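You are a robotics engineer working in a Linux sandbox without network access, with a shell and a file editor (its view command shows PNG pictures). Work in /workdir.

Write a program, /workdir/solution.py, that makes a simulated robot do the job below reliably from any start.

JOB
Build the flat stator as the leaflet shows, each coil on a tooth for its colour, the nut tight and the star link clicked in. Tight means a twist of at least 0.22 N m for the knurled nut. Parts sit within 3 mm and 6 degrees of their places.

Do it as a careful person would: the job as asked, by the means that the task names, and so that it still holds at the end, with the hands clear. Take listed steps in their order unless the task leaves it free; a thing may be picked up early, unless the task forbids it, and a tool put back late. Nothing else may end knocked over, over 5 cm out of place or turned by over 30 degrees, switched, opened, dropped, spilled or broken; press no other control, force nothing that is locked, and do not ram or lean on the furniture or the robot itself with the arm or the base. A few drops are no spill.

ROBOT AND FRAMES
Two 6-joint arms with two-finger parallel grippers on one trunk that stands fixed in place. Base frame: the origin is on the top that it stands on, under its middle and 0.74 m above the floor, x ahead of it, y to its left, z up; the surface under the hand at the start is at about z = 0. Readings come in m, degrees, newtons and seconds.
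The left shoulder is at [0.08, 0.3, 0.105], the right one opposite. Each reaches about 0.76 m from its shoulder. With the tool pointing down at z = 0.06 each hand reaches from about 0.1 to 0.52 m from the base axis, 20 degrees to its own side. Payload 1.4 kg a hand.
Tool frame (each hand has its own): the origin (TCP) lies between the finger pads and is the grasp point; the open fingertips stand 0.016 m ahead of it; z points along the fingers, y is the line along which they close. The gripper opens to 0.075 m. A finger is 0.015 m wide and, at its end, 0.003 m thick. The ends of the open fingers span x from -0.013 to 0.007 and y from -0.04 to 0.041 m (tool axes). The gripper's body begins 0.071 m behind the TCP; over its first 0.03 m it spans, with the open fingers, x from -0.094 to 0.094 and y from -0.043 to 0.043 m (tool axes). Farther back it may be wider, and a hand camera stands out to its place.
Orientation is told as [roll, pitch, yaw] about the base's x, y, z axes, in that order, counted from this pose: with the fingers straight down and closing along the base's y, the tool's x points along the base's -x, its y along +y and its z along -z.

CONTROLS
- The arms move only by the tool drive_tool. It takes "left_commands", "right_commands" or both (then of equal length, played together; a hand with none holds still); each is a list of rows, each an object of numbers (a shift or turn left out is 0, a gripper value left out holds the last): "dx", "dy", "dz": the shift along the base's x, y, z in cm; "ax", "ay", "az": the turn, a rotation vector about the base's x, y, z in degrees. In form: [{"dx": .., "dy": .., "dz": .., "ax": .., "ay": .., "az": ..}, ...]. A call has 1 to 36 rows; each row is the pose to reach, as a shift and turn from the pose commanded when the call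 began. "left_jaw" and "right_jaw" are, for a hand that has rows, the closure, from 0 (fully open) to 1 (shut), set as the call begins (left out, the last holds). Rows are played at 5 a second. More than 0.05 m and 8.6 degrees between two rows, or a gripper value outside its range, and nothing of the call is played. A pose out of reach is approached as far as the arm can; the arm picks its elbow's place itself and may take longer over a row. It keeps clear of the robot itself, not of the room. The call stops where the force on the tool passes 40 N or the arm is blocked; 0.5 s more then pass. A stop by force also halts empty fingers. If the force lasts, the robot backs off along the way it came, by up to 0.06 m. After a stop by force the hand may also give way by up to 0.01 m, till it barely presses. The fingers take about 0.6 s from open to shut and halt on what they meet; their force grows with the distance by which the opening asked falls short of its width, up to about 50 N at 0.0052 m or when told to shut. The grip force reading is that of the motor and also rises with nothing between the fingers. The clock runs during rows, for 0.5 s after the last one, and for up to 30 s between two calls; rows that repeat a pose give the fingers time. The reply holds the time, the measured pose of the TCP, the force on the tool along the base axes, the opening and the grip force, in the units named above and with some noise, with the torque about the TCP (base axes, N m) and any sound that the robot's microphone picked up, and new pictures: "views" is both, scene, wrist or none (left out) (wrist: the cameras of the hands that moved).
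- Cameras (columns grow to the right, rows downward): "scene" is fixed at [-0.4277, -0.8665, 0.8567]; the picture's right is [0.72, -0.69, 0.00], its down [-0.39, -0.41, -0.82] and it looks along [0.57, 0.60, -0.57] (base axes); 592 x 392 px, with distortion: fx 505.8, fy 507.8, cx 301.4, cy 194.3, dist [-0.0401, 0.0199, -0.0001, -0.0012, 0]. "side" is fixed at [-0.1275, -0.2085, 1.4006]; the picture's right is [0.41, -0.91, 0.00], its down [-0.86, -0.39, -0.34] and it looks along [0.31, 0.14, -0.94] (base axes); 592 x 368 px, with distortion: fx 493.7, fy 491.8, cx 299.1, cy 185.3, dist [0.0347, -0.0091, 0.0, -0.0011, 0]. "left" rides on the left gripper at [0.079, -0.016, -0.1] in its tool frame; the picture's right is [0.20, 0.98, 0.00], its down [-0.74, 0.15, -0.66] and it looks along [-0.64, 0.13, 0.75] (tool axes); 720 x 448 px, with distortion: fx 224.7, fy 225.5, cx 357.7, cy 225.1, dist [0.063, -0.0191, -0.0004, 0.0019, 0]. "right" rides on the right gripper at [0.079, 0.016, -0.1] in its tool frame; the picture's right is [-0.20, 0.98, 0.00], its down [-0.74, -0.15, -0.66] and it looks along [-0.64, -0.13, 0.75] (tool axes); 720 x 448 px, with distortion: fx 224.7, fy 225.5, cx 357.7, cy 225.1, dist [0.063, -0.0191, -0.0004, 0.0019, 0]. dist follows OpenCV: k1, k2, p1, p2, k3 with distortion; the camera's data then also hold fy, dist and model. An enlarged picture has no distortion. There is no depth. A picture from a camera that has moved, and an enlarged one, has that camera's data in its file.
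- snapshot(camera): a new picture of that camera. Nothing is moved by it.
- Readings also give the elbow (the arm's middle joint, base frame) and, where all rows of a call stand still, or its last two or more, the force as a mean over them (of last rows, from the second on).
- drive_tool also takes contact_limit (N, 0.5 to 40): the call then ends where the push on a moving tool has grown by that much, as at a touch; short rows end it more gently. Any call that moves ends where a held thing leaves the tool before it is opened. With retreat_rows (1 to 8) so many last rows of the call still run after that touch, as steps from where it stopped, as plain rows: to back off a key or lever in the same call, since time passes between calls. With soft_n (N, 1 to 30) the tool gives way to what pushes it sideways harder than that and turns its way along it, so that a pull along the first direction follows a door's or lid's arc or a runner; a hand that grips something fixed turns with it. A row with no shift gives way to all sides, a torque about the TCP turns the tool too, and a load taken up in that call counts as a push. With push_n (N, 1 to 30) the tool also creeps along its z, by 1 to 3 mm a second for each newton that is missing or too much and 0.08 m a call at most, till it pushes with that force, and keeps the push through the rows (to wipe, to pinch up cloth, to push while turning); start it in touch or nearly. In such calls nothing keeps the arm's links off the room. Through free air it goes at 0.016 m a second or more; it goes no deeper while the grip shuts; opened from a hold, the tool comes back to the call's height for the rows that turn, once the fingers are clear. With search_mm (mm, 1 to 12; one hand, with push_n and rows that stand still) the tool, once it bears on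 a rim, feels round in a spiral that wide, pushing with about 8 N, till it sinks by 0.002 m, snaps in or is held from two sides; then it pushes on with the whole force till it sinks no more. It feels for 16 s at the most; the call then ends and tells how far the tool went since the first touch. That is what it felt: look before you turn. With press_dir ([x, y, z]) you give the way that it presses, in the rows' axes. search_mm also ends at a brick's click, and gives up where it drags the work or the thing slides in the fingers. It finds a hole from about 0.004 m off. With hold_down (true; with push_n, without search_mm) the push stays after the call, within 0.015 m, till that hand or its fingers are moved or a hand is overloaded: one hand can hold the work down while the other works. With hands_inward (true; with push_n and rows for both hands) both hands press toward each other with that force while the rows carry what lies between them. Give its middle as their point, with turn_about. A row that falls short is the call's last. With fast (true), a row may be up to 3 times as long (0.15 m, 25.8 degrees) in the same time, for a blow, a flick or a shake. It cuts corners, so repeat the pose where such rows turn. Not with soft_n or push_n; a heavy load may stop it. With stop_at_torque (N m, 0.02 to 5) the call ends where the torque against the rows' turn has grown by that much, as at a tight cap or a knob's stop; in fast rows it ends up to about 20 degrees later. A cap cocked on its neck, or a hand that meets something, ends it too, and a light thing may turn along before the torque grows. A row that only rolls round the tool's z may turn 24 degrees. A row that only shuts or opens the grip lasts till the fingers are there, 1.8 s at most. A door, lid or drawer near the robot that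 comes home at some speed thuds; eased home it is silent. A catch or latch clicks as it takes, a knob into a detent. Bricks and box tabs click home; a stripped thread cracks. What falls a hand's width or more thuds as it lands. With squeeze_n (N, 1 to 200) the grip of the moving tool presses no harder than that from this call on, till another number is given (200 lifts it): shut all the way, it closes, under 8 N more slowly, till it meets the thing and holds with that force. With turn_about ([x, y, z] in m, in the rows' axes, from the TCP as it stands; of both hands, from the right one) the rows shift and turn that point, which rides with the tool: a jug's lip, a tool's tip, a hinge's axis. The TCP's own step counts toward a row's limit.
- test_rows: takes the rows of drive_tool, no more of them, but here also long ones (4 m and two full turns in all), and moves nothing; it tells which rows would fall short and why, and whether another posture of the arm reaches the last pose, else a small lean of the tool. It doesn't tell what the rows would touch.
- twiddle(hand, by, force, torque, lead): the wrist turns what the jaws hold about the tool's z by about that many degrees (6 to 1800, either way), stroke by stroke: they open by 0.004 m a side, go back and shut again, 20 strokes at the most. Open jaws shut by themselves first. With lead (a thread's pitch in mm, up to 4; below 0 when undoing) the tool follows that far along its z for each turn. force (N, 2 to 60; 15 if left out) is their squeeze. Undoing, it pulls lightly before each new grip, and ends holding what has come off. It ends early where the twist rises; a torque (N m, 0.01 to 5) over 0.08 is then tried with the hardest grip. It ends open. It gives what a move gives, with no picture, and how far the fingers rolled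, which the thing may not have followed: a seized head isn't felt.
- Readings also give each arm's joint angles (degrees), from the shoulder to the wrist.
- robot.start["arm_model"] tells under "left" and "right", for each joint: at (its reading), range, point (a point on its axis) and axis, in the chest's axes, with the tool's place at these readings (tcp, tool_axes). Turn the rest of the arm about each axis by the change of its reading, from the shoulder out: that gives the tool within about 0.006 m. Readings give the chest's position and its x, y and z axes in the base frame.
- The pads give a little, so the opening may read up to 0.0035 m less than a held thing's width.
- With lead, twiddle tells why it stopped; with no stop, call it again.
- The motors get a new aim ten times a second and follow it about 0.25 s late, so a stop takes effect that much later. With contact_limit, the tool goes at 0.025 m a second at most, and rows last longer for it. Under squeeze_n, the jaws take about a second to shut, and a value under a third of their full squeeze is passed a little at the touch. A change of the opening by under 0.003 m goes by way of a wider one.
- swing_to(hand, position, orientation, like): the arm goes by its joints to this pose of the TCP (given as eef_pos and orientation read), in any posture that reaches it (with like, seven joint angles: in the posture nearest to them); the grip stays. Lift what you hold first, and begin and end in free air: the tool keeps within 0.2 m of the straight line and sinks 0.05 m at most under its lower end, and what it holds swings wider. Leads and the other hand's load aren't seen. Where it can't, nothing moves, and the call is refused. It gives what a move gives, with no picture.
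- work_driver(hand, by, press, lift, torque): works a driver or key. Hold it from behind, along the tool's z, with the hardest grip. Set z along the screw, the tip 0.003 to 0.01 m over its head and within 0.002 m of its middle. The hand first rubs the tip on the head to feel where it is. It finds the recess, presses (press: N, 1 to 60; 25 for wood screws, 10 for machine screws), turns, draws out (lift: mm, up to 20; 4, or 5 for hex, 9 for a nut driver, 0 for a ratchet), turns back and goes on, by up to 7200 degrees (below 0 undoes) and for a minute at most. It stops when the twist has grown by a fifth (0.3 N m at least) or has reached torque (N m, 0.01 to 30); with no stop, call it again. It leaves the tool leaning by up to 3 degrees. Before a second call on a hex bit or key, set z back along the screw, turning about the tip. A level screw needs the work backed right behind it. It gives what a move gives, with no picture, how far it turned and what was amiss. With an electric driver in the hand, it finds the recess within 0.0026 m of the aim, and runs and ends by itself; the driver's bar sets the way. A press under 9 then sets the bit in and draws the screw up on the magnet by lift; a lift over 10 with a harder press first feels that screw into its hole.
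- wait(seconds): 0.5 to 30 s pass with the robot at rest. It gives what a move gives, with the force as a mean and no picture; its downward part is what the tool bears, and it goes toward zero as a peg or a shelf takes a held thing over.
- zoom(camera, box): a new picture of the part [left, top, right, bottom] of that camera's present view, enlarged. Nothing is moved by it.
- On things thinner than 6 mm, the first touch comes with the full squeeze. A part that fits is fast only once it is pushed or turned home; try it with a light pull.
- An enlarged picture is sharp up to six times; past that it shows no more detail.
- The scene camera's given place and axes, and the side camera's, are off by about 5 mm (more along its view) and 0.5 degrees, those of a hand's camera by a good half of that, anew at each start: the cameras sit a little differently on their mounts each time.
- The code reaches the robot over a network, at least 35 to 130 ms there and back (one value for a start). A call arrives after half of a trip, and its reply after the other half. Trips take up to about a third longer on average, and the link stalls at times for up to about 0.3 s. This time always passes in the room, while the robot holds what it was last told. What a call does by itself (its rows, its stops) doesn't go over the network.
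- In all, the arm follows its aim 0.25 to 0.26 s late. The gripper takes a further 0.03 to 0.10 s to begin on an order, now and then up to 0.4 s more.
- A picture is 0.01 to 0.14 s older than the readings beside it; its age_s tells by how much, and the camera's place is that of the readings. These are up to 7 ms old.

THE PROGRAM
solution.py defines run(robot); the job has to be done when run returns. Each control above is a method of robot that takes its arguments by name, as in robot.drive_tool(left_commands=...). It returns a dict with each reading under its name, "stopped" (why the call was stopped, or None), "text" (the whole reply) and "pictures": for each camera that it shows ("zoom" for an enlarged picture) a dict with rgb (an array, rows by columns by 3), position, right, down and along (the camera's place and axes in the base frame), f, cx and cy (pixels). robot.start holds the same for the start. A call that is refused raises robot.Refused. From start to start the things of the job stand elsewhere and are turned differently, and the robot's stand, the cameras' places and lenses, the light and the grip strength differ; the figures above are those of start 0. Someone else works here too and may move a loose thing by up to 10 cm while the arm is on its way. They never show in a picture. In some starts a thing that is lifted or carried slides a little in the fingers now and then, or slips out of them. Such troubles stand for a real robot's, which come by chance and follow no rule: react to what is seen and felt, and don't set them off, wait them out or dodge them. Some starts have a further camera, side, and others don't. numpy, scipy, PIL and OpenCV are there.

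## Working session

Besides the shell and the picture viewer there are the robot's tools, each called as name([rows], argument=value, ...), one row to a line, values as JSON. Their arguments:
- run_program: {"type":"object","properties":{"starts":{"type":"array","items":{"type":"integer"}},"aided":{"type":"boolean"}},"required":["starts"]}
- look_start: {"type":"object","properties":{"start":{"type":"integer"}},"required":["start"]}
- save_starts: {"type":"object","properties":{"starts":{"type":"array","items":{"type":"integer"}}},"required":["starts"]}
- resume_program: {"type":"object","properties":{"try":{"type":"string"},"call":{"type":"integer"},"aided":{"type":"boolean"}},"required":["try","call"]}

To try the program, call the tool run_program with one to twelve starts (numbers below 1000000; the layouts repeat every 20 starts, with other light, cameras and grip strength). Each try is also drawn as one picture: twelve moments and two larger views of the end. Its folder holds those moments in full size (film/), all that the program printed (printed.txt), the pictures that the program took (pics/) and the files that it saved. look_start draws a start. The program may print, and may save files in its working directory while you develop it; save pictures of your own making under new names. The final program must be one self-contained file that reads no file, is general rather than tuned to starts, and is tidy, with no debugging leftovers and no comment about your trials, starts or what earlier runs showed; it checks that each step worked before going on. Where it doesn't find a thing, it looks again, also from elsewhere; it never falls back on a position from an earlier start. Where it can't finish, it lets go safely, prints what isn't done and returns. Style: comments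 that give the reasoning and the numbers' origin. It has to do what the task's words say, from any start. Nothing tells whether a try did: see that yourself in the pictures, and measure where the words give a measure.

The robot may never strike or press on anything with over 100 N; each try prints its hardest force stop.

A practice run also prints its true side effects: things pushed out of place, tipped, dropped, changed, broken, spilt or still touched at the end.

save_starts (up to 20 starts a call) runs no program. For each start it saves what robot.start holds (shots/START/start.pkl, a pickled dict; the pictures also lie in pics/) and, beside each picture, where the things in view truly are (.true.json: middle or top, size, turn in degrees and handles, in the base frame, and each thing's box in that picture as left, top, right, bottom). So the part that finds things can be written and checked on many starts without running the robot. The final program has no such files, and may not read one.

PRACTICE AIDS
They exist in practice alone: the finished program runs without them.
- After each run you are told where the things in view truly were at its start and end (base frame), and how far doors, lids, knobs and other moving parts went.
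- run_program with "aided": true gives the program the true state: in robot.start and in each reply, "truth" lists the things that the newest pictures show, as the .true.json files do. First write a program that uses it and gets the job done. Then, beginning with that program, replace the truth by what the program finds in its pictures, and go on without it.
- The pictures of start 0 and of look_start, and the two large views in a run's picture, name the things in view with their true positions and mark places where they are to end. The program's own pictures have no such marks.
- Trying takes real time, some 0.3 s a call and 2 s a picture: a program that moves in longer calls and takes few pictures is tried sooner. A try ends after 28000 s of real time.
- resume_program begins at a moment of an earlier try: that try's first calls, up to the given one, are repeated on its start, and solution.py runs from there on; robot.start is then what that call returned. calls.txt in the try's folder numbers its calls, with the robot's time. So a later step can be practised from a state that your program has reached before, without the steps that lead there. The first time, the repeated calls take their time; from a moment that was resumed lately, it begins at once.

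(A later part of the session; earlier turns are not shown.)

```bash
cd /workdir && sed -n 1,560p solution.py
```

```text
"""Builds the flat stator in the leaflet's order: red, yellow and blue coils, clamp disc, nut, star link.

A coil has about half a millimetre of play on its tooth, while the hands truly lie
millimetres and degrees from where they are read. So everything is done by eye:

1. Each hand's camera looks at the core from several postures, which gives the
   core's place and the offsets of that arm's joints.
2. The cameras sweep the bench. Parts are noticed by colour, and located by
   fitting a model of their edges to an enlarged picture.
3. For each part, a planner picks the arm and grip that suit both where it lies
   and where it belongs; if none does, the part is set down once in between.
4. Over its seat, the held part and the core are measured by the same camera,
   and the hand is corrected till they line up.
5. Each step is checked: coils and disc by sight, the nut by its height and
   twist, the link by its click. After a setback the hands are freed, what is
   missing is searched for, and the step is begun anew.

Poses are 4 x 4 matrices. Units are metres and radians, unless it says mm or degrees.
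"""

import collections
import contextlib
import functools
import itertools
import math
from types import SimpleNamespace

import cv2
import numpy as np
from scipy.optimize import least_squares
from scipy.spatial import ConvexHull
from scipy.spatial.distance import cdist
from scipy.spatial.transform import Rotation

MM = 0.001
DEG = math.pi / 180


# ------------------------------------------------------------------ poses

def pose(xyz=(0, 0, 0), rot=None):
    out = np.eye(4)
    out[:3, 3] = xyz
    if rot is not None:
        out[:3, :3] = rot
    return out


def rot_of(vector):
    """The matrix for a rotation vector."""
    return cv2.Rodrigues(np.asarray(vector, float).reshape(3, 1))[0]


def vector_of(rot):
    return Rotation.from_matrix(rot[:3, :3]).as_rotvec()


def rot_z(angle):
    c, s = math.cos(angle), math.sin(angle)
    return np.array([[c, -s, 0], [s, c, 0], [0, 0, 1.0]])


def flat(x, y, z=0.0, yaw=0.0):
    """Pose of something that stands upright."""
    return pose((x, y, z), rot_z(yaw))


def inv(frame):
    return pose(-frame[:3, :3].T @ frame[:3, 3], frame[:3, :3].T)


def carry(frame, points):
    """Points given in `frame`, told in the frame's parent."""
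    return np.asarray(points, float) @ frame[:3, :3].T + frame[:3, 3]


def yaw_of(frame):
    return math.atan2(frame[1, 0] - frame[0, 1], frame[0, 0] + frame[1, 1])


def tilt_of(frame):
    return math.acos(min(1.0, max(-1.0, frame[2, 2])))


def wrap(angle):
    return (angle + math.pi) % (2 * math.pi) - math.pi


def norm(vector):
    return float(np.linalg.norm(vector))


def gap(a, b):
    """Shift and turn (six numbers, parent axes) that take pose a to pose b."""
    return np.concatenate([b[:3, 3] - a[:3, 3], vector_of(b[:3, :3] @ a[:3, :3].T)])


def moved(frame, step):
    """The pose shifted and turned about its own origin; the reverse of gap()."""
    return pose(frame[:3, 3] + step[:3], rot_of(step[3:6]) @ frame[:3, :3])


def raised(frame, height):
    return pose((0, 0, height)) @ frame


TOOL_DOWN = np.diag([-1.0, 1.0, -1.0])      # the tool's axes at orientation [0, 0, 0]


# ------------------------------------------------------------- kinematics
# Lengths and ranges are those of robot.start["arm_model"]. Both arms are built
# alike; the left one only counts its joints 1, 5 and 6 the other way round.
# Angles here are zero with the upper arm upright, the forearm level and the
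# tool pointing down.

ARM_FOOT = {"left": np.array([0.06, 0.3, 0.105]), "right": np.array([0.06, -0.3, 0.105])}
LINKS = np.array([[0, 0, 0], [0.02, 0, 0], [0, 0, 0.264], [0.245, 0, 0.06],
                  [0, 0, -0.074], [0, 0, 0], [-0.044, 0, -0.1663]])
AXES = np.array([[0, 0, 1], [0, 1, 0], [0, 1, 0], [0, 1, 0], [-1, 0, 0], [0, 0, -1.0]])
# The elbow's range is cut, to keep it 13 degrees from straight.
JOINT_LOW = np.radians([-148, -88, -63, -178, -88, -118])
JOINT_HIGH = np.radians([148, 118, 85, -2, 88, 118])


def joints_of(side, reading):
    """The six angles for a reading, which has seven numbers: its third is always zero."""
    angles = np.delete(np.array(reading, float), 2) - [0, 0, 90, 90, 90, 0]
    if side == "left":
        angles *= [-1, 1, 1, 1, -1, -1]
    return np.radians(angles)


def chain(side, joints):
    """The tool's pose, and a point on each joint's axis with its direction."""
    place, rot = ARM_FOOT[side], np.eye(3)
    points, axes = [], []
    for link, axis, angle in zip(LINKS, AXES, joints):
        place = place + rot @ link
        points.append(place)
        axes.append(rot @ axis)
        rot = rot @ rot_of(axis * angle)
    return pose(place + rot @ LINKS[6], rot @ TOOL_DOWN), np.array(points), np.array(axes)


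def forward(side, joints):
    return chain(side, joints)[0]


def jacobian(side, joints):
    tool, points, axes = chain(side, joints)
    return np.vstack([np.cross(axes, tool[:3, 3] - points).T, axes.T])


def inverse(side, tool):
    """Joint angles (elbow up) for a pose of the tool; None beyond the arm's length."""
    hand = tool[:3, :3] @ TOOL_DOWN
    wrist = tool[:3, 3] - hand @ LINKS[6] - ARM_FOOT[side]
    swing = math.atan2(wrist[1], wrist[0])
    hand = rot_z(-swing) @ hand
    pitch = math.atan2(hand[0, 2], hand[2, 2])
    lean = math.asin(min(1.0, max(-1.0, hand[1, 2])))
    roll = math.atan2(-hand[1, 0], hand[1, 1])
    out = math.hypot(wrist[0], wrist[1]) - LINKS[1, 0] - LINKS[4, 2] * math.sin(pitch)
    up = wrist[2] - LINKS[4, 2] * math.cos(pitch)
    upper, fore, span = LINKS[2, 2], math.hypot(LINKS[3, 0], LINKS[3, 2]), math.hypot(out, up)
    if not abs(upper - fore) < span < upper + fore:
        return None
    bend = math.acos((span ** 2 - upper ** 2 - fore ** 2) / (2 * upper * fore))
    shoulder = math.atan2(out, up) - math.atan2(fore * math.sin(bend), upper + fore * math.cos(bend))
    elbow = bend - math.atan2(LINKS[3, 0], LINKS[3, 2])
    return np.array([swing, shoulder, elbow, pitch - shoulder - elbow, lean, roll])


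def joint_room(joints):
    """The least angle that any joint has left before its end."""
    if joints is None:
        return -math.inf
    return float(min((joints - JOINT_LOW).min(), (JOINT_HIGH - joints).min()))


def joint_steps(side, stops, shift, turn):
    """Postures along straight lines between the stops, at most this shift and turn of the tool apart."""
    way = [stops[0]]
    for start, end in zip(stops, stops[1:]):
        rates = np.array([jacobian(side, joints) @ (end - start) for joints in np.linspace(start, end, 4)])
        count = max(np.linalg.norm(rates[:, :3], axis=1).max() / shift,
                    np.linalg.norm(rates[:, 3:], axis=1).max() / turn)
        way.extend(np.linspace(start, end, int(count) + 2)[1:])
    return way


def camera_mount(side):
    """A hand's camera in its tool frame, as the robot's data give it."""
    s = 1 if side == "right" else -1
    right, along = np.array([-0.2028 * s, 0.9792, 0]), np.array([-0.6432, -0.1332 * s, 0.754])
    axes = Rotation.from_matrix(np.column_stack([right, np.cross(along, right), along]))
    return pose((0.0785, 0.0163 * s, -0.1005), axes.as_matrix())


# ----------------------------------------------------------------- shapes
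# A thing is located by fitting its edges to a picture. Each edge has a key:
# weights for red, green and blue whose sum is higher on the thing's side of
# the edge than on anything that may lie behind it. If the fourth number is 1,
# the sum must also be above zero there, which rules out the edges of grey things.

LIGHTER = (0.33, 0.33, 0.33, 0)
DARKER = (-0.33, -0.33, -0.33, 0)
TANNER = (0.8, 0.0, -0.8, 0)
PALER = (0.5, 0.1, 0.4, 0)
LESS_TAN = (-0.8, 0.0, 0.6, 0)
LESS_GREEN = (0.8, -0.9, 0.0, 0)
GREENER = (-0.8, 0.8, -0.15, 0)
YELLOWER = (0.3, 0.5, -0.8, 0)
BRASSIER = (0.3, 0.5, -1.3, 0)
COIL_KEYS = {"red": (0.7, -0.7, 0.0, 1), "yellow": (0.3, 0.5, -0.85, 1), "blue": (-0.6, -0.1, 0.7, 1)}
UP = np.array([0, 0, 1.0])


def circle(radius, corners=36, centre=(0, 0)):
    angles = np.arange(corners) * 2 * math.pi / corners
    return np.column_stack([np.cos(angles), np.sin(angles)]) * radius + centre


def trapezium(x0, x1, half0, half1):
    """Outline from x0 to x1, with these half widths at its two ends."""
    return np.array([[x0, -half0], [x1, -half1], [x1, half1], [x0, half0]], float)


def shrunk(outline, by):
    """The outline with each of its sides moved inward."""
    sides = np.roll(outline, -1, axis=0) - outline
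    inward = sides[:, ::-1] * [-1, 1] / np.linalg.norm(sides, axis=1, keepdims=True)
    before = np.roll(inward, 1, axis=0)
    return outline + by * (inward + before) / (1 + (inward * before).sum(1, keepdims=True))


def at_height(outline, z):
    return np.column_stack([outline, np.full(len(outline), z)])


def lump(points):
    """The planes (normal, offset) that bound the convex hull of some points."""
    return np.unique(ConvexHull(points).equations.round(7), axis=0)


def placed(lumps, frame):
    back = inv(frame)
    return [planes @ back for planes in lumps]


class Shape:
    """Edge points to look for and convex lumps that hide them; built in mm, kept in m.

    Each row holds a point, the edge's direction, two normals and the key.
    `roughness` is how far the true outline may stray from the model.
    """

    def __init__(self, spacing, roughness=0.35):
        self.spacing, self.roughness = spacing, roughness * MM
        self.rows = np.zeros((0, 16))
        self.lumps = []

    def edge(self, start, end, face, other, key, trim=0.0):
        """An edge with its face on the left. It shows while both normals point to the camera."""
        start, end = np.asarray(start, float), np.asarray(end, float)
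        length = norm(end - start)
        along = (end - start) / length
        count = max(1, round((length - 2 * trim) / self.spacing))
        steps = trim + (np.arange(count) + 0.5) / count * (length - 2 * trim)
        rows = [np.concatenate([(start + s * along) * MM, along, face, other, key]) for s in steps]
        self.rows = np.vstack([self.rows, rows])

    def loop(self, outline, z, far=None, near=None, foot=None, under=None, brim=None, trim=0.0):
        """Edges of upright walls round an outline (anticlockwise; clockwise for a hole).

        Keys are given for the top edge where its wall is turned away (far) or shows
        (near), for the lower edge of a wall that shows (foot), and for the edge of an
        underside that shows, where its wall is turned away (under) or shows too (brim).
        """
        points = at_height(outline, z)
        for a, b in zip(points, np.roll(points, -1, axis=0)):
            wall = np.cross(b - a, UP) / norm(b - a)
            if far:
                self.edge(a, b, UP, -wall, far, trim)
            if near:
                self.edge(a, b, UP, wall, near, trim)
            if foot:
                self.edge(a, b, wall, UP + 0.3 * wall, foot, trim)
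            if under:
                self.edge(b, a, -UP, -wall, under, trim)
            if brim:
                self.edge(b, a, -UP, wall, brim, trim)

    def chamfer(self, outline, z, inset, rise, far=None, near=None, trim=0.0):
        """Edges of a chamfer that rises inward from walls that end at z."""
        low, high = at_height(outline, z), at_height(shrunk(outline, inset), z + rise)
        for i in range(len(low)):
            a, b = low[i - 1], low[i]
            wall = np.cross(b - a, UP) / norm(b - a)
            slope = (wall * rise + UP * inset) / math.hypot(rise, inset)
            if near:
                self.edge(a, b, slope, wall, near, trim)
            if far:
                self.edge(a, b, slope, -wall, far, trim)
                self.edge(high[i - 1], high[i], UP, -slope, far, trim)

    def bevelled_box(self, middle, halves, bevel, key):
        """The edges of a box, each where it is the silhouette: one of its two faces shows and the other doesn't."""
        signs = np.array(list(itertools.product((1, -1), repeat=3)))
        points = np.vstack([middle + signs * (halves - bevel * (1 - axis)) for axis in np.eye(3)])
        for front, back in itertools.permutations(lump(points), 2):
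            ends = [p for p in points if all(abs(plane @ [*p, 1]) < 1e-3 for plane in (front, back))]
            ends.sort(key=lambda p: p @ np.cross(front[:3], back[:3]))
            if len(ends) == 2 and norm(ends[1] - ends[0]) > 2 * bevel:
                # The longer a normal, the flatter a view counts. A side seen very flat mirrors the bench.
                self.edge(*ends, front[:3] * (0.5 if abs(front[:3]).max() > 0.99 else 20), -20 * back[:3], key, 0.8)

    def flanks(self, outline, z0, z1, key):
        """The upright edges of a prism, each where it is the silhouette."""
        sides = np.roll(outline, -1, axis=0) - outline
        walls = 200 * np.cross(at_height(sides, 0), UP)     # long normals, so that the flattest view counts
        for corner, before, after in zip(outline, np.roll(walls, 1, axis=0), walls):
            self.edge([*corner, z0], [*corner, z1], before, -after, key, 0.5)
            self.edge([*corner, z1], [*corner, z0], after, -before, key, 0.5)

    def double(self, z):
        """Add the edges so far once more, turned upside down about the line along x at this height."""
        flipped = self.rows * ([1, -1, -1] * 4 + [1] * 4)
        flipped[:, 2] += 2 * z * MM
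        self.rows = np.vstack([self.rows, flipped])

    def solid(self, outline, z0, z1):
        self.lumps.append(lump(np.vstack([at_height(outline, z0), at_height(outline, z1)]) * MM))


# Sizes in mm, measured in enlarged pictures of the parts taken from many sides.
# The core's frame stands on the bench under the stud, with the socket toward -x.
# A loose part's frame is in the middle of its underside.

CORE = SimpleNamespace(
    rim_out=77.12, rim_in=71.95, rim_top=20.51, rim_foot=4.76, rim_inset=0.64, rim_rise=0.93, floor=15.0,
    tooth_in=39.14, tooth_out=60.83, tooth_half_in=6.74, tooth_half_out=14.58, tooth_wall=36.11,
    stud=5.5, stud_top=58.5,
    plate_near=-111.93, plate_far=95.02, plate_half=104.98, plate_top=4.0,
    block_near=-104.0, block_half=18.0, block_top=20.84,
    socket_near=-100.69, socket_far=-81.5, socket_half=12.55, socket_top=27.33,
    mark_near=-100.43, mark_far=-97.6, mark_half=5.13, mark_top=27.61)
COIL = SimpleNamespace(
    inner=-17.0, outer=17.0, half_inner=11.0, half_outer=23.38, height=20.0, flange=3.0, foot=0.09,
    hole_inner=-11.46, hole_outer=11.46, hole_half_inner=7.11, hole_half_outer=15.46)
DISC = SimpleNamespace(radius=38.0, thickness=2.98, hub=14.07, hub_top=12.02, height=15.0, hole=6.56)
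NUT = SimpleNamespace(foot=3.59, radius=16.83, height=14.0, collar=12.0)
LINK = SimpleNamespace(half_x=9.97, half_y=13.0, height=23.36, bevel=0.65,
                       plug=6.73, plug_x=4.8, plug_half_near=6.8, plug_half_far=9.0,
                       mark_near=-10.36, mark_far=-6.58, mark_half=5.1, mark_top=24.2, mark_foot=6.95)


def tooth_angle(tooth):
    """Teeth are counted anticlockwise from the one beside the socket."""
    return math.pi + tooth * 40 * DEG


def tooth_outline(tooth):
    outline = trapezium(CORE.tooth_in, CORE.tooth_out, CORE.tooth_half_in, CORE.tooth_half_out)
    return outline @ rot_z(tooth_angle(tooth))[:2, :2].T


def core_shape():
    c, shape = CORE, Shape(3.0)
    shape.chamfer(circle(c.rim_out, 40), c.rim_top - c.rim_rise, c.rim_inset, c.rim_rise, TANNER, LIGHTER)
    shape.loop(circle(c.rim_out, 40), c.rim_foot, foot=TANNER)
    shape.loop(circle(c.rim_in, 40)[::-1], c.rim_top, far=TANNER, near=TANNER)
    shape.solid(circle(c.rim_out - 0.6, 18), c.rim_foot + 0.5, c.rim_top - 1)
    for tooth in range(9):
        shape.loop(tooth_outline(tooth), c.tooth_wall, near=LIGHTER, trim=1.5)
        shape.solid(shrunk(tooth_outline(tooth), 0.05), c.floor, c.tooth_wall + 1)
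    shape.solid(circle(c.stud + 1, 8), c.floor, c.stud_top + 1)
    plate = trapezium(c.plate_near, c.plate_far, c.plate_half, c.plate_half)
    shape.spacing = 8.0
    shape.loop(plate, c.plate_top, far=LESS_GREEN, trim=2)
    shape.spacing = 1.5
    block = trapezium(c.block_near, -c.rim_out, c.block_half, c.block_half)
    shape.solid(block, c.rim_foot, c.block_top - 0.5)
    socket = trapezium(c.socket_near, c.socket_far, c.socket_half, c.socket_half)
    shape.loop(socket, c.socket_top, far=DARKER, trim=1)
    shape.loop(socket, c.block_top, foot=LESS_TAN, trim=1)
    shape.solid(socket, c.block_top + 0.5, c.socket_top - 0.5)
    mark = trapezium(c.mark_near, c.mark_far, c.mark_half, c.mark_half)
    shape.spacing = 0.8
    shape.loop(mark, c.mark_top, far=YELLOWER, near=YELLOWER, trim=0.6)
    return shape


def coil_shape(colour):
    c, shape, key = COIL, Shape(1.2), COIL_KEYS[colour]
    outline = trapezium(c.inner, c.outer, c.half_inner, c.half_outer)
    hole = trapezium(c.hole_inner, c.hole_outer, c.hole_half_inner, c.hole_half_outer)
    lit = tuple(np.add(key, LIGHTER) * [0.7, 0.7, 0.7, 0])      # the hole's walls have the top's colour, in shade
    shape.loop(outline, c.height, far=key, trim=2.5)
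    shape.loop(outline, c.height - c.flange, foot=key, trim=2.5)
    shape.loop(hole[::-1], c.height, far=lit, near=lit, trim=1.2)
    shape.loop(outline, c.foot, foot=key, trim=2.5)
    shape.double(c.height / 2)
    shape.solid(outline * 0.98, 0.5, c.height - 0.5)
    return shape


def disc_shape():
    d, shape = DISC, Shape(2.0)
    shape.loop(circle(d.radius, 72), d.thickness, far=PALER, near=LIGHTER)
    shape.loop(circle(d.radius, 72), 0, foot=TANNER)
    shape.loop(circle(d.hole, 60)[::-1], d.height, far=LIGHTER, near=LIGHTER)
    shape.loop(circle(d.hub), d.hub_top + 2, near=LIGHTER)
    shape.solid(circle(d.radius - 0.3, 18), 0, d.thickness - 0.3)
    shape.solid(circle(d.hub - 0.3, 12), 0, d.height - 0.5)
    return shape


def nut_shape():
    """Brass mirrors what is round it, so only its knurled outline can be relied on."""
    n, shape = NUT, Shape(1.5, roughness=0.8)
    shape.loop(circle(n.radius, 110), n.height, far=BRASSIER)
    shape.loop(circle(n.radius, 110), n.foot, foot=BRASSIER)
    shape.double((n.foot + n.height) / 2)
    shape.flanks(circle(n.radius + 0.1), n.foot, n.height, BRASSIER)        # the crests of the knurl
    shape.loop(circle(n.collar, 110), 0, brim=LIGHTER)      # shows only when it lies upside down
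    shape.solid(circle(n.radius - 0.3, 12), n.foot + 0.5, n.height - 0.5)
    return shape


def link_shape():
    k, shape = LINK, Shape(1.0)
    body = trapezium(-k.half_x, k.half_x, k.half_y, k.half_y)
    halves = np.array([k.half_x, k.half_y, (k.height - k.plug) / 2 + k.bevel])
    shape.bevelled_box(UP * (k.plug + k.height) / 2, halves, k.bevel, GREENER)
    shape.spacing = 0.5
    plug = trapezium(-k.plug_x, k.plug_x, k.plug_half_near, k.plug_half_far)
    shape.loop(plug, 0, under=DARKER, trim=1)
    shape.solid(plug, 0.3, k.plug)
    mark = at_height(trapezium(k.mark_near, k.mark_far, k.mark_half, k.mark_half), k.mark_top)
    front, drop = np.array([-1.0, 0, 0]), UP * (k.mark_top - k.mark_foot)
    for a, b in zip(mark, mark[1:]):
        shape.edge(a, b, UP, UP, TANNER, 0.6)
    shape.edge(mark[3], mark[0], UP, -front, TANNER, 0.6)
    shape.spacing = 1.0
    stripe = [mark[3], mark[3] - drop, mark[0] - drop, mark[0]]
    for a, b in zip(stripe, stripe[1:]):
        shape.edge(a, b, front, front, TANNER, 0.8)
    shape.solid(body * 0.94, k.plug + 0.5, k.height - 0.5)
    return shape


# One finger in the tool's frame (mm): height z, from x to x, and thickness. It is
# a thin blade up to 11 mm behind the TCP and a thick wedge from there on.
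FINGER = [(16, -8, 4, 2.2), (11, -12, 7, 3), (-11, -29, 8.5, 6.5), (-55, -64, 11, 26), (-75, -94, 11, 28)]


def finger_points(width, sections):
    """Corner points (m) of the finger on the +y side."""
    return np.array([[x, width / MM / 2 + y, z] for z, x0, x1, thick in sections
                     for x in (x0, x1) for y in (0, thick)]) * MM


def fingertip_shape(width):
    """The outline of both fingertips as the hand's camera sees it, in the tool's frame."""
    shape, front = Shape(0.7), np.array([1.0, 0, 0])
    lines = [([-23.4, 0, -7.8], [-5.9, 0, 13.8], 1.5), ([-5.9, 0, 13.8], [2, 0, 13.8], 1.5),
             ([5.4, 0, 14.2], [5.4, 2.2, 14.2], 0.4), ([6, 3.0, 12.2], [7, 5.8, -7.8], 1.5)]
    for start, end, trim in lines:
        start, end = np.array([start, end]) + [0, width / MM / 2, 0]
        shape.edge(end, start, front, front, DARKER, trim)
        shape.edge(start * [1, -1, 1], end * [1, -1, 1], front, front, DARKER, trim)
    return shape


@functools.lru_cache(maxsize=None)
def hand_lumps(width_mm):
    """What the hand hides from its own camera, with a margin of 1.2 mm."""
    margin = np.array([[1, 1, 1], [1, -1, 1], [-1, 1, 1], [-1, -1, 1]]) * 1.2 * MM
    lumps = [lump(np.array([[x, y, z] for x in (-96, 15) for y in (-70, 70) for z in (-56, -200)]) * MM)]
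    for sections in (FINGER[:3], FINGER[2:]):
        points = (finger_points(width_mm * MM, sections)[:, None] + margin).reshape(-1, 3)
        lumps += [lump(points), lump(points * [1, -1, 1])]
    return lumps


# --------------------------------------------------------------- pictures

class Picture:
    """A picture without lens distortion. Poses handed to it are in the camera's frame."""

    def __init__(self, data, gains=(1, 1, 1)):
        rgb = np.ascontiguousarray(data["rgb"])
        self.f, self.centre = data["f"], np.array([data["cx"], data["cy"]]) - 0.5
        if data.get("dist") is not None:
            plain = np.array([[self.f, 0, self.centre[0]], [0, self.f, self.centre[1]], [0, 0, 1]])
            lens = plain.copy()
            lens[1, 1] = data["fy"]
            maps = cv2.initUndistortRectifyMap(lens, np.asarray(data["dist"], float), None, plain,
                                               rgb.shape[1::-1], cv2.CV_32FC1)
            rgb = cv2.remap(rgb, *maps, cv2.INTER_LINEAR, borderMode=cv2.BORDER_REPLICATE)
        self.rgb = rgb.astype(np.float32) * np.float32(gains)
        self.size = np.array(rgb.shape[1::-1])
        axes = Rotation.from_matrix(np.column_stack([data["right"], data["down"], data["along"]]))
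        self.place = pose(data["position"], axes.as_matrix())

    def pixels(self, points):
        return self.centre + self.f * points[..., :2] / np.maximum(points[..., 2:], 1e-3)

    def shows(self, pixels, border=3):
        return ((pixels >= border) & (pixels <= self.size - 1 - border)).all(axis=-1)

    def colours(self, pixels):
        pixels = pixels.astype(np.float32)
        return cv2.remap(self.rgb, pixels[..., 0], pixels[..., 1], cv2.INTER_LINEAR,
                         borderMode=cv2.BORDER_REPLICATE)


def hidden(points, lumps):
    """Which points have one of the lumps between them and the camera."""
    out = np.zeros(len(points), bool)
    for planes in lumps:
        slope = points @ planes[:, :3].T
        slope[slope == 0] = 1e-12
        cut = -planes[:, 3] / slope
        enter = np.where(slope < 0, cut, 0).max(axis=1, initial=0)
        leave = np.where(slope > 0, cut, 1).min(axis=1, initial=0.999)
        out |= enter < leave
    return out


def edges_in_view(picture, shape, frame, blockers):
    """Numbers of the shape's edge points that the picture should show."""
    rows, eye = shape.rows, inv(frame)[:3, 3]
    sight = eye - rows[:, :3]
    sight /= np.linalg.norm(sight, axis=1, keepdims=True)
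    points = carry(frame, rows[:, :3])
    # A face seen at under 7 degrees is too narrow in the picture for its edges to be told apart.
    facing = ((sight * rows[:, 6:9]).sum(1) > 0.12) & ((sight * rows[:, 9:12]).sum(1) > 0.05)
    chosen = np.flatnonzero(facing & (points[:, 2] > 0.02) & picture.shows(picture.pixels(points)))
    return chosen[~hidden(points[chosen], placed(shape.lumps, frame) + list(blockers))]


def edge_geometry(picture, rows, frame):
    """Pixels, outward normals in the picture, and how far a step of the pose moves each along its normal."""
    points = carry(frame, rows[:, :3])
    pixels = picture.pixels(points)
    along = picture.pixels(points + rows[:, 3:6] @ frame[:3, :3].T * 1e-4) - pixels
    along /= np.linalg.norm(along, axis=1, keepdims=True) + 1e-12
    normals = np.column_stack([-along[:, 1], along[:, 0]])
    depth = points[:, 2:]
    pull = np.hstack([normals, -(normals * points[:, :2]).sum(1, keepdims=True) / depth]) * picture.f / depth
    pull = pull @ frame[:3, :3]
    return pixels, normals, np.hstack([pull, np.cross(rows[:, :3], pull)])


EDGE_MIN = 1.2      # grey levels a pixel; the grain gives about a third of this


def nearest_edges(picture, pixels, normals, keys, reach):
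```

```bash
cd /workdir && sed -n 561,1080p solution.py
```

```text
    """Offset (pixels) and strength of the best edge near each point; strength 0 where there is none."""
    across = np.arange(-reach - 3, reach + 4)[None, :, None] * normals[:, None]
    along = normals[:, None, ::-1] * [1, -1]
    colours = sum(picture.colours(pixels[:, None] + across + along * s) for s in (-2, -1, 0, 1, 2)) / 5
    level = (colours * keys[:, None, :3]).sum(axis=2)
    fall = (2 * (level[:, 1:-3] - level[:, 3:-1]) + level[:, :-4] - level[:, 4:]) / 8
    before, here, after = fall[:, :-2], fall[:, 1:-1], fall[:, 2:]
    coloured = (keys[:, 3:] == 0) | (level[:, :-6] > 4)
    peaks = np.where((here >= before) & (here > after) & (here > EDGE_MIN) & coloured, here, 0)
    steps = np.arange(-reach, reach + 1)
    best = np.arange(len(pixels)), np.argmax(np.sqrt(peaks) * np.exp(-0.7 * (steps / reach) ** 2), axis=1)
    curve = np.minimum(before[best] - 2 * here[best] + after[best], -1e-6)
    return steps[best[1]] + np.clip(0.5 * (before[best] - after[best]) / curve, -1, 1), peaks[best]


def nudged(frame, step):
    """The pose after a step of six numbers in its own axes."""
    return frame @ pose(step[:3], rot_of(step[3:]))


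def own_gap(a, b):
    """Like gap(), but told in the axes of a."""
    return gap(np.eye(4), inv(a) @ b)


def spread(shift_mm, height_mm, tilt_deg, turn_deg):
    """How far a pose may be off, in the thing's own axes."""
    return np.array([shift_mm * MM, shift_mm * MM, height_mm * MM, tilt_deg * DEG, tilt_deg * DEG, turn_deg * DEG])


def fit_shape(picture, shape, frame, doubt, reach, blockers=(), expected=None):
    """Pull a pose onto the edges in the picture, looking at first `reach` pixels to each side.

    `doubt` ties it loosely to the expected pose. The result tells the pose, the
    share of the edge points in view that were found, their number, and how well
    each way of moving is pinned (the inverse of the covariance).
    """
    expected = frame if expected is None else expected
    tie = np.diag(doubt ** -2.0)
    reaches = [3, 2, 2]     # the search narrows by a third each round, down to these
    while reaches[0] < reach:
        reaches.insert(0, min(math.ceil(reaches[0] * 1.5), math.ceil(reach)))
    for span in reaches[:1] + reaches:
        rows = shape.rows[edges_in_view(picture, shape, frame, blockers)]
        if len(rows) < 12:
            return SimpleNamespace(pose=frame, share=0.0, found=0, firmness=np.zeros((6, 6)))
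        pixels, normals, slopes = edge_geometry(picture, rows, frame)
        offsets, strengths = nearest_edges(picture, pixels, normals, rows[:, 12:], span)
        # Neighbouring points err together, so all of them count as 40 at the most.
        trust = np.minimum(strengths / 5, 1) * min(1, 40 / len(rows))
        scale, step = max(0.4, span / 5), np.zeros(6)
        for _ in range(4):
            weights = trust / (scale ** 2 + (offsets - slopes @ step) ** 2)
            firmness = slopes.T @ (slopes * weights[:, None])
            step = np.linalg.solve(firmness + tie, slopes.T @ (weights * offsets) + tie @ own_gap(frame, expected))
        frame = nudged(frame, step)
    slack = max(1.0, shape.roughness * picture.f / frame[2, 3])
    found = (strengths > 0) & (abs(offsets - slopes @ step) < slack)
    return SimpleNamespace(pose=frame, share=float(found.mean()), found=int(found.sum()), firmness=firmness)


def slide_shape(picture, shape, frame, reach, blockers=(), steps=16):
    """The pose slid across the picture, by up to `reach` pixels, to where its edges meet most; and their score."""
    rows = shape.rows[edges_in_view(picture, shape, frame, blockers)]
    if len(rows) < 12:
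        return frame, 0.0
    rows = rows[::math.ceil(len(rows) / 200)]
    pixels, normals, _ = edge_geometry(picture, rows, frame)
    stride = max(1.0, reach / steps)
    line = np.arange(-steps, steps + 1) * stride
    line = line[abs(line) < reach + 0.5]
    shifts = np.stack(np.meshgrid(line, line), axis=-1).reshape(-1, 2)
    middle, across = pixels[:, None] + shifts, normals[:, None] * (1 + stride)
    fall = ((picture.colours(middle - across) - picture.colours(middle + across)) * rows[:, None, 12:15]).sum(2)
    scores = np.clip(fall, -10, 25).mean(axis=0)
    shift = shifts[np.argmax(scores)]
    middle = pixels.mean(axis=0) - picture.centre
    rays = [np.append(p, picture.f) / math.hypot(*p, picture.f) for p in (middle, middle + shift)]
    return pose(rot=rot_of(np.cross(*rays))) @ frame, float(scores.max())


# ------------------------------------------------------------ keeping clear
# The arm is a cloud of balls (x, y, z, radius), the room a list of convex lumps.
# The balls enclose the gripper as its data describe it, and the links as pictures show them.

HUB = np.radians([0, 3, 8, -11, 0, 0])      # tool down, 0.24 m from the arm's foot and 0.14 m up
OWN_MARGIN = 0.009      # the robot will not bring a hand nearer than this to its own arm


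def beads(start, end, radius, count):
    """A row of equal balls."""
    return np.column_stack([np.linspace(start, end, count), np.full(count, radius)])


def rolled(frame, balls):
    """Balls given in `frame`, told in the frame's parent."""
    return np.column_stack([carry(frame, balls[:, :3]), balls[:, 3]])


@functools.lru_cache(maxsize=None)
def hand_balls(side, width_mm):
    """Fingers, rails, motor and the camera on its stalk, in the tool's frame."""
    balls, table = [], np.array(FINGER[::-1], float)
    for z in (15, 10, 3, -4, -11, -20, -31, -43, -55, -70):
        x0, x1, thick = (np.interp(z, table[:, 0], column) for column in table.T[1:])
        r, count = thick / 2, math.ceil((x1 - x0) / max(thick * 0.8, 7)) + 1
        for y in (width_mm / 2 + r, -width_mm / 2 - r):
            balls.append(beads([x0 + r, y, z], [x1 - r, y, z], r, count))
    balls += [beads([x, -30, -86], [x, 30, -86], 18, 4) for x in (-78, -52, -26, -2)]
    balls += [beads([-92, -35, -58], [-92, 35, -58], 4, 5), beads([-44, 0, -110], [-44, 0, -175], 35, 3)]
    eye = camera_mount(side)[:3, 3] / MM
    balls += [beads([-10, eye[1], -115], eye + [0, 0, -12], 10, 7), beads(eye, eye + [10, 0, -12], 17, 2)]
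    return np.vstack(balls) * MM


def arm_balls(side, joints, hand):
    """Balls of the hand with its wrist, of the forearm, and of the upper arm with its shoulder."""
    tool, points, axes = chain(side, joints)
    wrist = beads(points[4] - axes[4] * 0.035, points[4] - axes[4] * 0.065, 0.037, 2)
    shoulder = beads(points[1] - axes[1] * 0.018, points[1] + axes[1] * 0.018, 0.04, 2)
    span = points[3] - points[2]
    kink = points[2] + 0.2 * (span + np.cross(span, axes[2]))
    return (np.vstack([rolled(tool, hand), wrist]),
            np.vstack([beads(points[2], kink, 0.055, 2), beads(kink, points[3], 0.042, 6)]),
            np.vstack([shoulder, beads(points[1], points[2], 0.035, 7)]))


def ball_gap(some, others):
    return float((cdist(some[:, :3], others[:, :3]) - some[:, 3:] - others[:, 3]).min())


def block(outline, z0, z1, margin=0.0):
    """An upright prism as a lump (sizes in mm), grown by a margin."""
    return lump(np.vstack([at_height(outline, z0), at_height(outline, z1)]) * MM) - [0, 0, 0, margin * MM]


class Space:
    """What one arm has to keep clear of: lumps, its own links, and the other arm with 20 mm to spare."""

    def __init__(self, side, lumps, other_arm):
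        self.side, self.other_arm = side, other_arm[other_arm[:, 3] > 0.005] + [0, 0, 0, 0.02]
        self.planes = np.vstack(lumps)
        self.firsts = np.cumsum([0] + [len(planes) for planes in lumps[:-1]])

    def distances(self, points):
        """How far each point is from the nearest lump, at the least."""
        beyond = points @ self.planes[:, :3].T + self.planes[:, 3]
        return np.maximum.reduceat(beyond, self.firsts, axis=1).min(axis=1)

    def clearance(self, joints, hand):
        front, fore, upper = arm_balls(self.side, joints, hand)
        balls = np.vstack([front, fore])
        return min(float((self.distances(balls[:, :3]) - balls[:, 3]).min()),
                   ball_gap(front, upper) - OWN_MARGIN, ball_gap(balls, self.other_arm))

    def passable(self, stops, hand, slope):
        """A way must keep 15 mm clear, except that it may close in on tight ends at this slope."""
        way = joint_steps(self.side, stops, 0.012, 6 * DEG)
        places = np.array([forward(self.side, joints)[:3, 3] for joints in way])
        need = np.full(len(way), 0.015)
        for end in (0, -1):
            ramp = np.linalg.norm(places - places[end], axis=1) * slope
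            need = np.minimum(need, self.clearance(way[end], hand) - 0.002 + ramp)
        coarse_first = sorted(range(len(way)), key=lambda i: (i + 2) % 4)
        return all(self.clearance(way[i], hand) >= need[i] for i in coarse_first)

    def route(self, start, goal, hand):
        """The shortest clear way that draws up or back from both ends; failing that, one by random stops."""
        dice = np.random.default_rng(0)

        def retreats(joints):
            hub = np.concatenate([joints[:1], HUB[1:5], joints[5:]])
            above = [inverse(self.side, raised(forward(self.side, joints), up)) for up in (0.03, 0.06)]
            above = [stop for stop in above if joint_room(stop) > 4 * DEG]
            return ([[]] + [[stop] for stop in above] + [[stop, hub] for stop in above[:1]]
                    + [[joints + share * (hub - joints)] for share in (0.3, 0.6, 1.0)])

        def stray(joints):
            near = joints + dice.uniform() * (HUB - joints) * [0, 1, 1, 1, 1, 0]
            near += dice.normal(size=6) * np.radians([20, 12, 12, 12, 10, 30])
            return np.clip(near, JOINT_LOW + 5 * DEG, JOINT_HIGH - 5 * DEG)

        def length(stops):
            return np.linalg.norm(np.diff(stops, axis=0), axis=1).sum()

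        outs, ins = retreats(start), retreats(goal)
        plain = sorted(([start, *out, *back[::-1], goal] for out in outs for back in ins), key=length)
        detours = sorted(([start, *outs[i % 2], stray(start), stray(goal), *ins[i // 2 % 2], goal] for i in range(150)),
                         key=length)
        for ways, slope in ((plain, 1 / 8), (plain, 1 / 30), (detours, 1 / 30)):
            for stops in ways:
                if self.passable(stops, hand, slope):
                    return stops
        return None


# ------------------------------------------------------------------ an arm

OPEN = 0.075        # the jaws' full width
ROW = (0.03, 8 * DEG)       # shift and turn of a row in free air; the robot takes up to 0.05 m and 8.6 degrees
EMPTY = 0.002       # shut jaws that read less than this hold nothing


class Setback(Exception):
    """A step did not work. The job looks again and goes on from what it finds."""


class Arm:
    """Works in true poses: the joints' offsets, once measured, stand between these and the robot's."""

    def __init__(self, robot, side):
        self.robot, self.side = robot, side
        self.offsets, self.mount = np.zeros(6), camera_mount(side)
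        self.load, self.held = None, None       # the part in the fingers, and its pose in the tool's frame
        self.dropped = None     # a part that has slipped out, till the job has taken note of it
        self.sounds, self.shut = "", False
        self.note(robot.start)
        # Rows count from the pose last commanded, which the robot doesn't tell, so it is kept track of here.
        # After a row that fell short it is only known as the mean of so many rests in free air.
        self.command, self.rests = self.reading, math.inf

    def note(self, reply):
        """Take this arm's readings from a reply."""
        own = {key.split("_", 1)[1]: value for key, value in reply.items() if key.startswith(self.side + "_")}
        turn = Rotation.from_euler("xyz", own["orientation"], degrees=True).as_matrix()
        self.reading = pose(own["eef_pos"], turn @ TOOL_DOWN)
        self.angles = joints_of(self.side, own["joint angles"])
        self.width, self.force, self.torque = own["width"], np.array(own["force"]), np.array(own["ft_torque"])
        self.sounds += str(reply.get("heard") or "")

    @property
    def joints(self):
        return self.angles + self.offsets

    @property
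    def tool(self):
        # The pose is read more finely than the angles, so these only give the correction.
        return self.reading @ inv(forward(self.side, self.angles)) @ forward(self.side, self.joints)

    @property
    def aimed_joints(self):
        angles = inverse(self.side, self.command)
        return self.joints if angles is None else angles + self.offsets

    @property
    def aim(self):
        """Where the tool would be if nothing held it back."""
        return forward(self.side, self.aimed_joints)

    @property
    def camera(self):
        return self.tool @ self.mount

    def posture(self, tool, spare=0.0):
        """True joint angles for a pose, if every joint has this much of its range to spare."""
        joints = inverse(self.side, tool)
        return joints if self.room(joints) > spare else None

    def room(self, joints):
        return -math.inf if joints is None else min(joint_room(joints), joint_room(joints - self.offsets))

    def balls(self):
        balls = hand_balls(self.side, round(self.width / MM))
        return balls if self.load is None else np.vstack([balls, rolled(self.held, self.load.kind.balls)])

    def rows(self, orders, unwind=False):
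        """Poses as the rows of a call: steps in cm and degrees from the pose last commanded."""
        steps = [gap(self.command, order) * np.repeat([100, 1 / DEG], 3) for order in orders]
        for last, step in zip(steps, steps[1:]):
            if unwind and norm(step[3:] - last[3:]) > 180:      # count on past half a turn
                step[3:] *= 1 - 360 / norm(step[3:])
        names = ("dx", "dy", "dz", "ax", "ay", "az")
        return {self.side + "_commands": [dict(zip(names, step.tolist())) for step in steps]}

    def may_pass(self, stops):
        """The robot keeps away from its own body by rules of its own, so it is asked."""
        way = joint_steps(self.side, stops, *ROW)[:0:-1]
        orders = [forward(self.side, joints - self.offsets) for joints in way[::len(way) // 36 + 1][::-1]]
        return "fall short" not in self.robot.test_rows(**self.rows(orders, unwind=True))["text"]

    def play(self, orders, width=None, **options):
        """Drive through poses as the robot counts them. False if it stopped on the way."""
        if width is not None:
            options[self.side + "_jaw"], self.shut = float(np.clip(1 - width / OPEN, 0, 1)), width == 0
        for first in range(0, len(orders), 36):
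            some = orders[first:first + 36]
            reply = self.robot.drive_tool(**self.rows(some), **options)
            self.note(reply)
            short = "out of reach" in reply["text"]
            stopped = short or reply["stopped"] or "now the measured" in reply["text"]
            self.command = self.reading if stopped else some[-1]
            self.rests = 0 if short else self.rests
            if self.load is not None and (self.width < EMPTY or "left the tool" in reply["text"]):
                self.dropped, self.load = self.load, None
                self.dropped.pose = self.tool @ self.held
                raise Setback(f"the {self.dropped.kind.name} has slipped out of the fingers")
            if stopped:
                return False
        return True

    def travel(self, stops):
        """Through free air by the joints. Each stop's row is doubled, or the lagging arm would cut the corner."""
        way, stops = [], [self.aimed_joints, *stops[1:]]
        for leg in zip(stops, stops[1:]):
            way += joint_steps(self.side, leg, *ROW)[1:] + [leg[1]]
        if not self.play([forward(self.side, joints - self.offsets) for joints in way]):
            raise Setback(f"the {self.side} arm was stopped on its way")
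        self.rests += 1
        self.command = moved(self.command, gap(self.command, self.reading) / self.rests)

    def follow(self, path, width=None, **options):
        """Along true poses, one a row."""
        way = [self.posture(tool) for tool in path]
        if any(joints is None for joints in way):
            raise Setback(f"the {self.side} arm does not reach that far")
        return self.play([forward(self.side, joints - self.offsets) for joints in way], width, **options)

    def glide(self, goal, pace=0.008, width=None, **options):
        """In a straight line, `pace` metres a row."""
        start = self.aim
        step = gap(start, goal)
        count = int(max(norm(step[:3]) / pace, norm(step[3:]) / (6 * DEG))) + 1
        return self.follow([moved(start, step * (i + 1) / count) for i in range(count)], width, **options)

    def rise(self, height, pace=0.008, **options):
        return self.glide(raised(self.aim, height), pace, **options)

    def jaws(self, width, **options):
        self.play([self.command], width, **options)


# ------------------------------------------------------- parts and planning

CLUTTER = 0.026     # the height of the gloves, the highest loose thing that lies on the bench
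LIFT = CLUTTER + 0.008
JAW_PLAY = 0.012    # the jaws open this much wider than the part when they go down round it
PAD = np.array([-3.0, 0, 12.0]) * MM        # middle of the part of the finger that grips, in the tool's frame
PITCHES, LEANS = (0, -10, 10, -20, 20, -30, 30, -38), (0, -10, 10)      # degrees; a pitched hand reaches farther

# Moves are ranked by cost. Pitching the hand by 20 degrees costs 1.
Move = collections.namedtuple("Move", "cost arm grip seat spot")
REGRIP_COST = 6     # as much as pitching the hand by 35 degrees at both ends of a move


def grips_for(base, width, pitches, leans=(0,), twists=(0,), cost=0, within=30):
    """Ways to hold a part. The fingertips come down to the frame `base` and close along its y, on this width (mm).

    A pitch turns the hand about its closing line, so the pads stay flat on the
    part. A lean or twist turns that line; the part then squares itself in the
    fingers, which only does for fetching it from an awkward place.
    The grips are for a part that stands `within` so many degrees of upright.
    Each tells the tool's pose in the part's frame, and how the part is then held in the tool's.
    """
    def tool(*angles):
        rot = Rotation.from_euler("yxz", angles, degrees=True).as_matrix() @ TOOL_DOWN
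        tips = finger_points(width * MM, FINGER[:2])
        higher_tip = max(((tips * [1, s, 1]) @ rot[2]).min() for s in (1, -1))
        return base @ pose([*-(rot @ PAD)[:2], -higher_tip], rot)

    return [SimpleNamespace(tool=tool(pitch, lean, twist), held=inv(tool(pitch, 0, 0)), width=width * MM,
                            pitch=pitch, square=not (lean or twist or cost), within=within * DEG,
                            cost=cost + (pitch / 20) ** 2 + abs(lean) / 2 + abs(twist) / 4)
            for pitch, lean, twist in itertools.product(pitches, leans, twists)]


def spare_grips(middle, widths, past=2.0):
    """Grips from all sides, for a part that has fallen or is hemmed in.

    The widths are along its x, y and z, and 0 where it slopes. The fingertips go `past` its middle (all in mm).
    """
    turns = [(turn, widths[abs(turn[:, 1]).argmax()]) for turn in Rotation.create_group("O").as_matrix()]
    bases = [(pose(UP * middle * MM, turn) @ flat(0, 0, -past * MM), width) for turn, width in turns if width]
    return [grip for base, width in bases
            for grip in grips_for(base, width, range(-45, 46, 15), LEANS, (0, -12, 12), cost=8, within=180)]


class Kind:
    """A kind of part.

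    `tiers` are the (outline, top) of the prisms that enclose it, the widest first.
    It is seated only in a square grip with one of the `seat_pitches`.
    """

    def __init__(self, name, shape, tints, tiers, grips, spares, seat_pitches):
        self.name, self.shape, self.tints, self.grips, self.spares = name, shape, tints, grips, spares
        self.seat_grips = [grip for grip in grips if grip.pitch in seat_pitches and grip.square]
        outline, self.height = tiers[0][0], tiers[-1][1] * MM
        self.round, self.radius = len(outline) > 4, np.linalg.norm(outline, axis=1).max() * MM
        self.corners = np.vstack([at_height(tier, z) for tier, top in tiers for z in (0, top)]) * MM
        self.bulk = [block(tier, 0, top, 1) for tier, top in tiers]
        foot = at_height(shrunk(outline, 2), 2)
        self.balls = np.vstack([beads(a, b, 2, math.ceil(norm(b - a) / 12) + 1)[1:]
                                for a, b in zip(foot, np.roll(foot, 1, axis=0))]) * MM


def round_grips(tips, width):
    """Grips from all round, with the fingertips this high (mm) over the part's underside."""
    return [grip for yaw in range(0, 360, 20)
            for grip in grips_for(flat(0, 0, tips * MM, yaw * DEG), width, (0, -15, 15, -30))]


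def coil_kinds():
    """A coil's only parallel sides are its two ends, so the fingers close along its x.

    Their tips stay 11 mm up, over the core's rim when the coil is seated.
    Where there is no room for that grip, they pinch one of its walls.
    """
    length, wall = COIL.outer - COIL.inner, COIL.outer - COIL.hole_outer
    grips = [grip for yaw in (90, -90) for grip in grips_for(flat(0, 0, 0.011, yaw * DEG), length, PITCHES, LEANS)]
    spares = spare_grips(COIL.height / 2, (length, 0, COIL.height))
    wall_middles = ((14.2, 0, 90), (-2.1, 13.5, 20), (-2.1, -13.5, -20))
    for (x, y, yaw), about in itertools.product(wall_middles, (0, 180)):
        base = flat(x * MM, y * MM, 0.0125, (yaw + about) * DEG)
        grips += grips_for(base, wall, (-15, -30), LEANS, cost=8)
        spares += grips_for(base, wall, range(-37, 39, 15), range(-30, 31, 10), (0, -12, 12), cost=10)
    tiers = [(trapezium(COIL.inner, COIL.outer, COIL.half_inner, COIL.half_outer), COIL.height)]
    return {colour: Kind(colour + " coil", coil_shape(colour), tints, tiers, grips, spares, (0, -10, -20))
            for colour, tints in (("red", ["red"]), ("yellow", ["yellow", "nut"]), ("blue", ["blue"]))}


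def disc_kind():
    """The disc is held by its hub."""
    width = 2 * DISC.hub
    tiers = [(circle(DISC.radius, 16), DISC.thickness), (circle(DISC.hub, 8), DISC.height)]
    return Kind("clamp disc", disc_shape(), ["disc"], tiers,
                round_grips(5, width), spare_grips(7, (width, width, 0)), (0, -15))


def nut_kind():
    """The nut is held by its knurl, which is so low that a pitched hand has to go well past its middle."""
    width = 2 * NUT.radius
    tiers = [(circle(NUT.radius, 12), NUT.height)]
    return Kind("knurled nut", nut_shape(), ["yellow", "nut"], tiers,
                round_grips(3, width), spare_grips(8.5, (width, width, 0), past=4.5), (0,))


def link_kind():
    """The link is held by its body, with the fingertips 4 mm above the plug."""
    widths = (2 * LINK.half_x, 2 * LINK.half_y, 0)
    grips = [grip for quarter in range(4)
             for grip in grips_for(flat(0, 0, 0.011, quarter * 90 * DEG), widths[1 - quarter % 2], PITCHES, LEANS)]
    tiers = [(trapezium(-LINK.half_x, LINK.half_x, LINK.half_y, LINK.half_y), LINK.height)]
    return Kind("star link", link_shape(), ["link"], tiers, grips, spare_grips(14, widths), (0,))


def hovering(frame, grip):
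    """The open hand over a part, on a line that runs along the faces that it is to grip."""
    normal = frame[:3, :3] @ grip.held[1, :3]
    return pose(LIFT * (UP - normal * normal[2])) @ frame @ grip.tool


def resting(kind, held):
    """How a part stands when it is let go: as nearly upright as it gets before the leaning hand meets the bench."""
    most = 38 * DEG if held[0, 2] > 0.5 else 48 * DEG       # the gripper's body stands out toward the tool's -x
    axis = np.cross(UP, held[2, :3]) + 1e-6 * held[1, :3]
    rot = rot_of(axis / norm(axis) * max(0, math.pi - tilt_of(held) - most))
    return pose(-UP * (kind.corners @ rot[2]).min(), rot)


KINDS = {**coil_kinds(), "disc": disc_kind(), "nut": nut_kind(), "link": link_kind()}
ORDER = ["red"] * 3 + ["yellow"] * 3 + ["blue"] * 3 + ["disc", "nut", "link"]       # the leaflet's steps

# What else is in the way; sizes in mm. The core's plate is fixed to the bench, so the bench is told from it.
LEAFLET = SimpleNamespace(half=210, top=265, top_back=150, foot_back=193)       # an A3 sheet, 30 degrees from upright
BENCH = trapezium(-413, 387, 600, 600)      # from the stud; walls stand at its far and its left edge
FLOOR = np.array([[0, 0, 1.0, 0]])
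MAST = lump(np.vstack([at_height(circle(36, 8), 80), at_height(circle(36, 8, (-120, 0)), 700)]) * MM)
FOOT_BULK = [block(circle(40, 12), 0, 100, 3), block(trapezium(-36, 36, 100, 100), 0, 47)]      # an arm's foot
ROBOT_BULK = [block(circle(52, 12), 0, 100, 8), MAST] + [
    planes for foot in ARM_FOOT.values() for planes in placed(FOOT_BULK, flat(*foot[:2]))]
CORE_BULK = [block(trapezium(CORE.plate_near, CORE.plate_far, CORE.plate_half, CORE.plate_half), 0, 7, 1),
             block(circle(79, 16), 0, CORE.rim_top, 1),
             *(block(tooth_outline(tooth), 0, 37, 1) for tooth in range(9)),
             block(trapezium(-55, 62, 77, 73), 0, CORE.rim_top),        # the four posts that hold the core
             block(trapezium(-105, -75, 30, 30), 0, CORE.socket_top, 1),
             block(circle(7, 8), 0, CORE.stud_top, 1)]
WALLS = [np.array([[-1.0, 0, 0, (BENCH[2, 0] - 15) * MM]]), np.array([[0, -1.0, 0, (BENCH[2, 1] - 15) * MM]])]


def leaflet_bulk(half_mm, margin):
    side = [(0, 0), (LEAFLET.top_back, LEAFLET.top), (LEAFLET.foot_back, 0)]
    return lump(np.array([[x, y, z] for x, z in side for y in (-half_mm, half_mm)]) * MM) - [0, 0, 0, margin]


class Part:
    """A part that has been found."""

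    def __init__(self, kind, frame):
        self.kind, self.pose = kind, frame
        self.seat = None        # its place on the core, once it is built in
        self.tried, self.barred = [], []        # moves that ended in a setback, and those that the robot won't make


class Bench:
    """What is known of the bench, and the choice of arm, grip and way."""

    def __init__(self, arms):
        self.arms, self.parts = arms, []
        self.missing, self.fallen = [], []      # parts yet to be searched for, and the kinds that may lie anyhow
        self.core, self.leaflet = None, None

    def other(self, arm):
        return self.arms[1 - self.arms.index(arm)]

    def lose(self, part):
        """Forget where a part is, and have it searched for."""
        self.parts.remove(part)
        self.missing.append(part)
        self.fallen.append(part.kind)

    def build_in(self, part, seat):
        """Note a part as built in. The others go with the core, whose place is known better and better."""
        part.seat = seat
        for built in self.parts:
            if built.seat:
                built.pose = self.core @ built.seat.pose

    def lacking(self):
        """The kinds of which fewer are known than the stator needs."""
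        return [kind for name, kind in KINDS.items()
```

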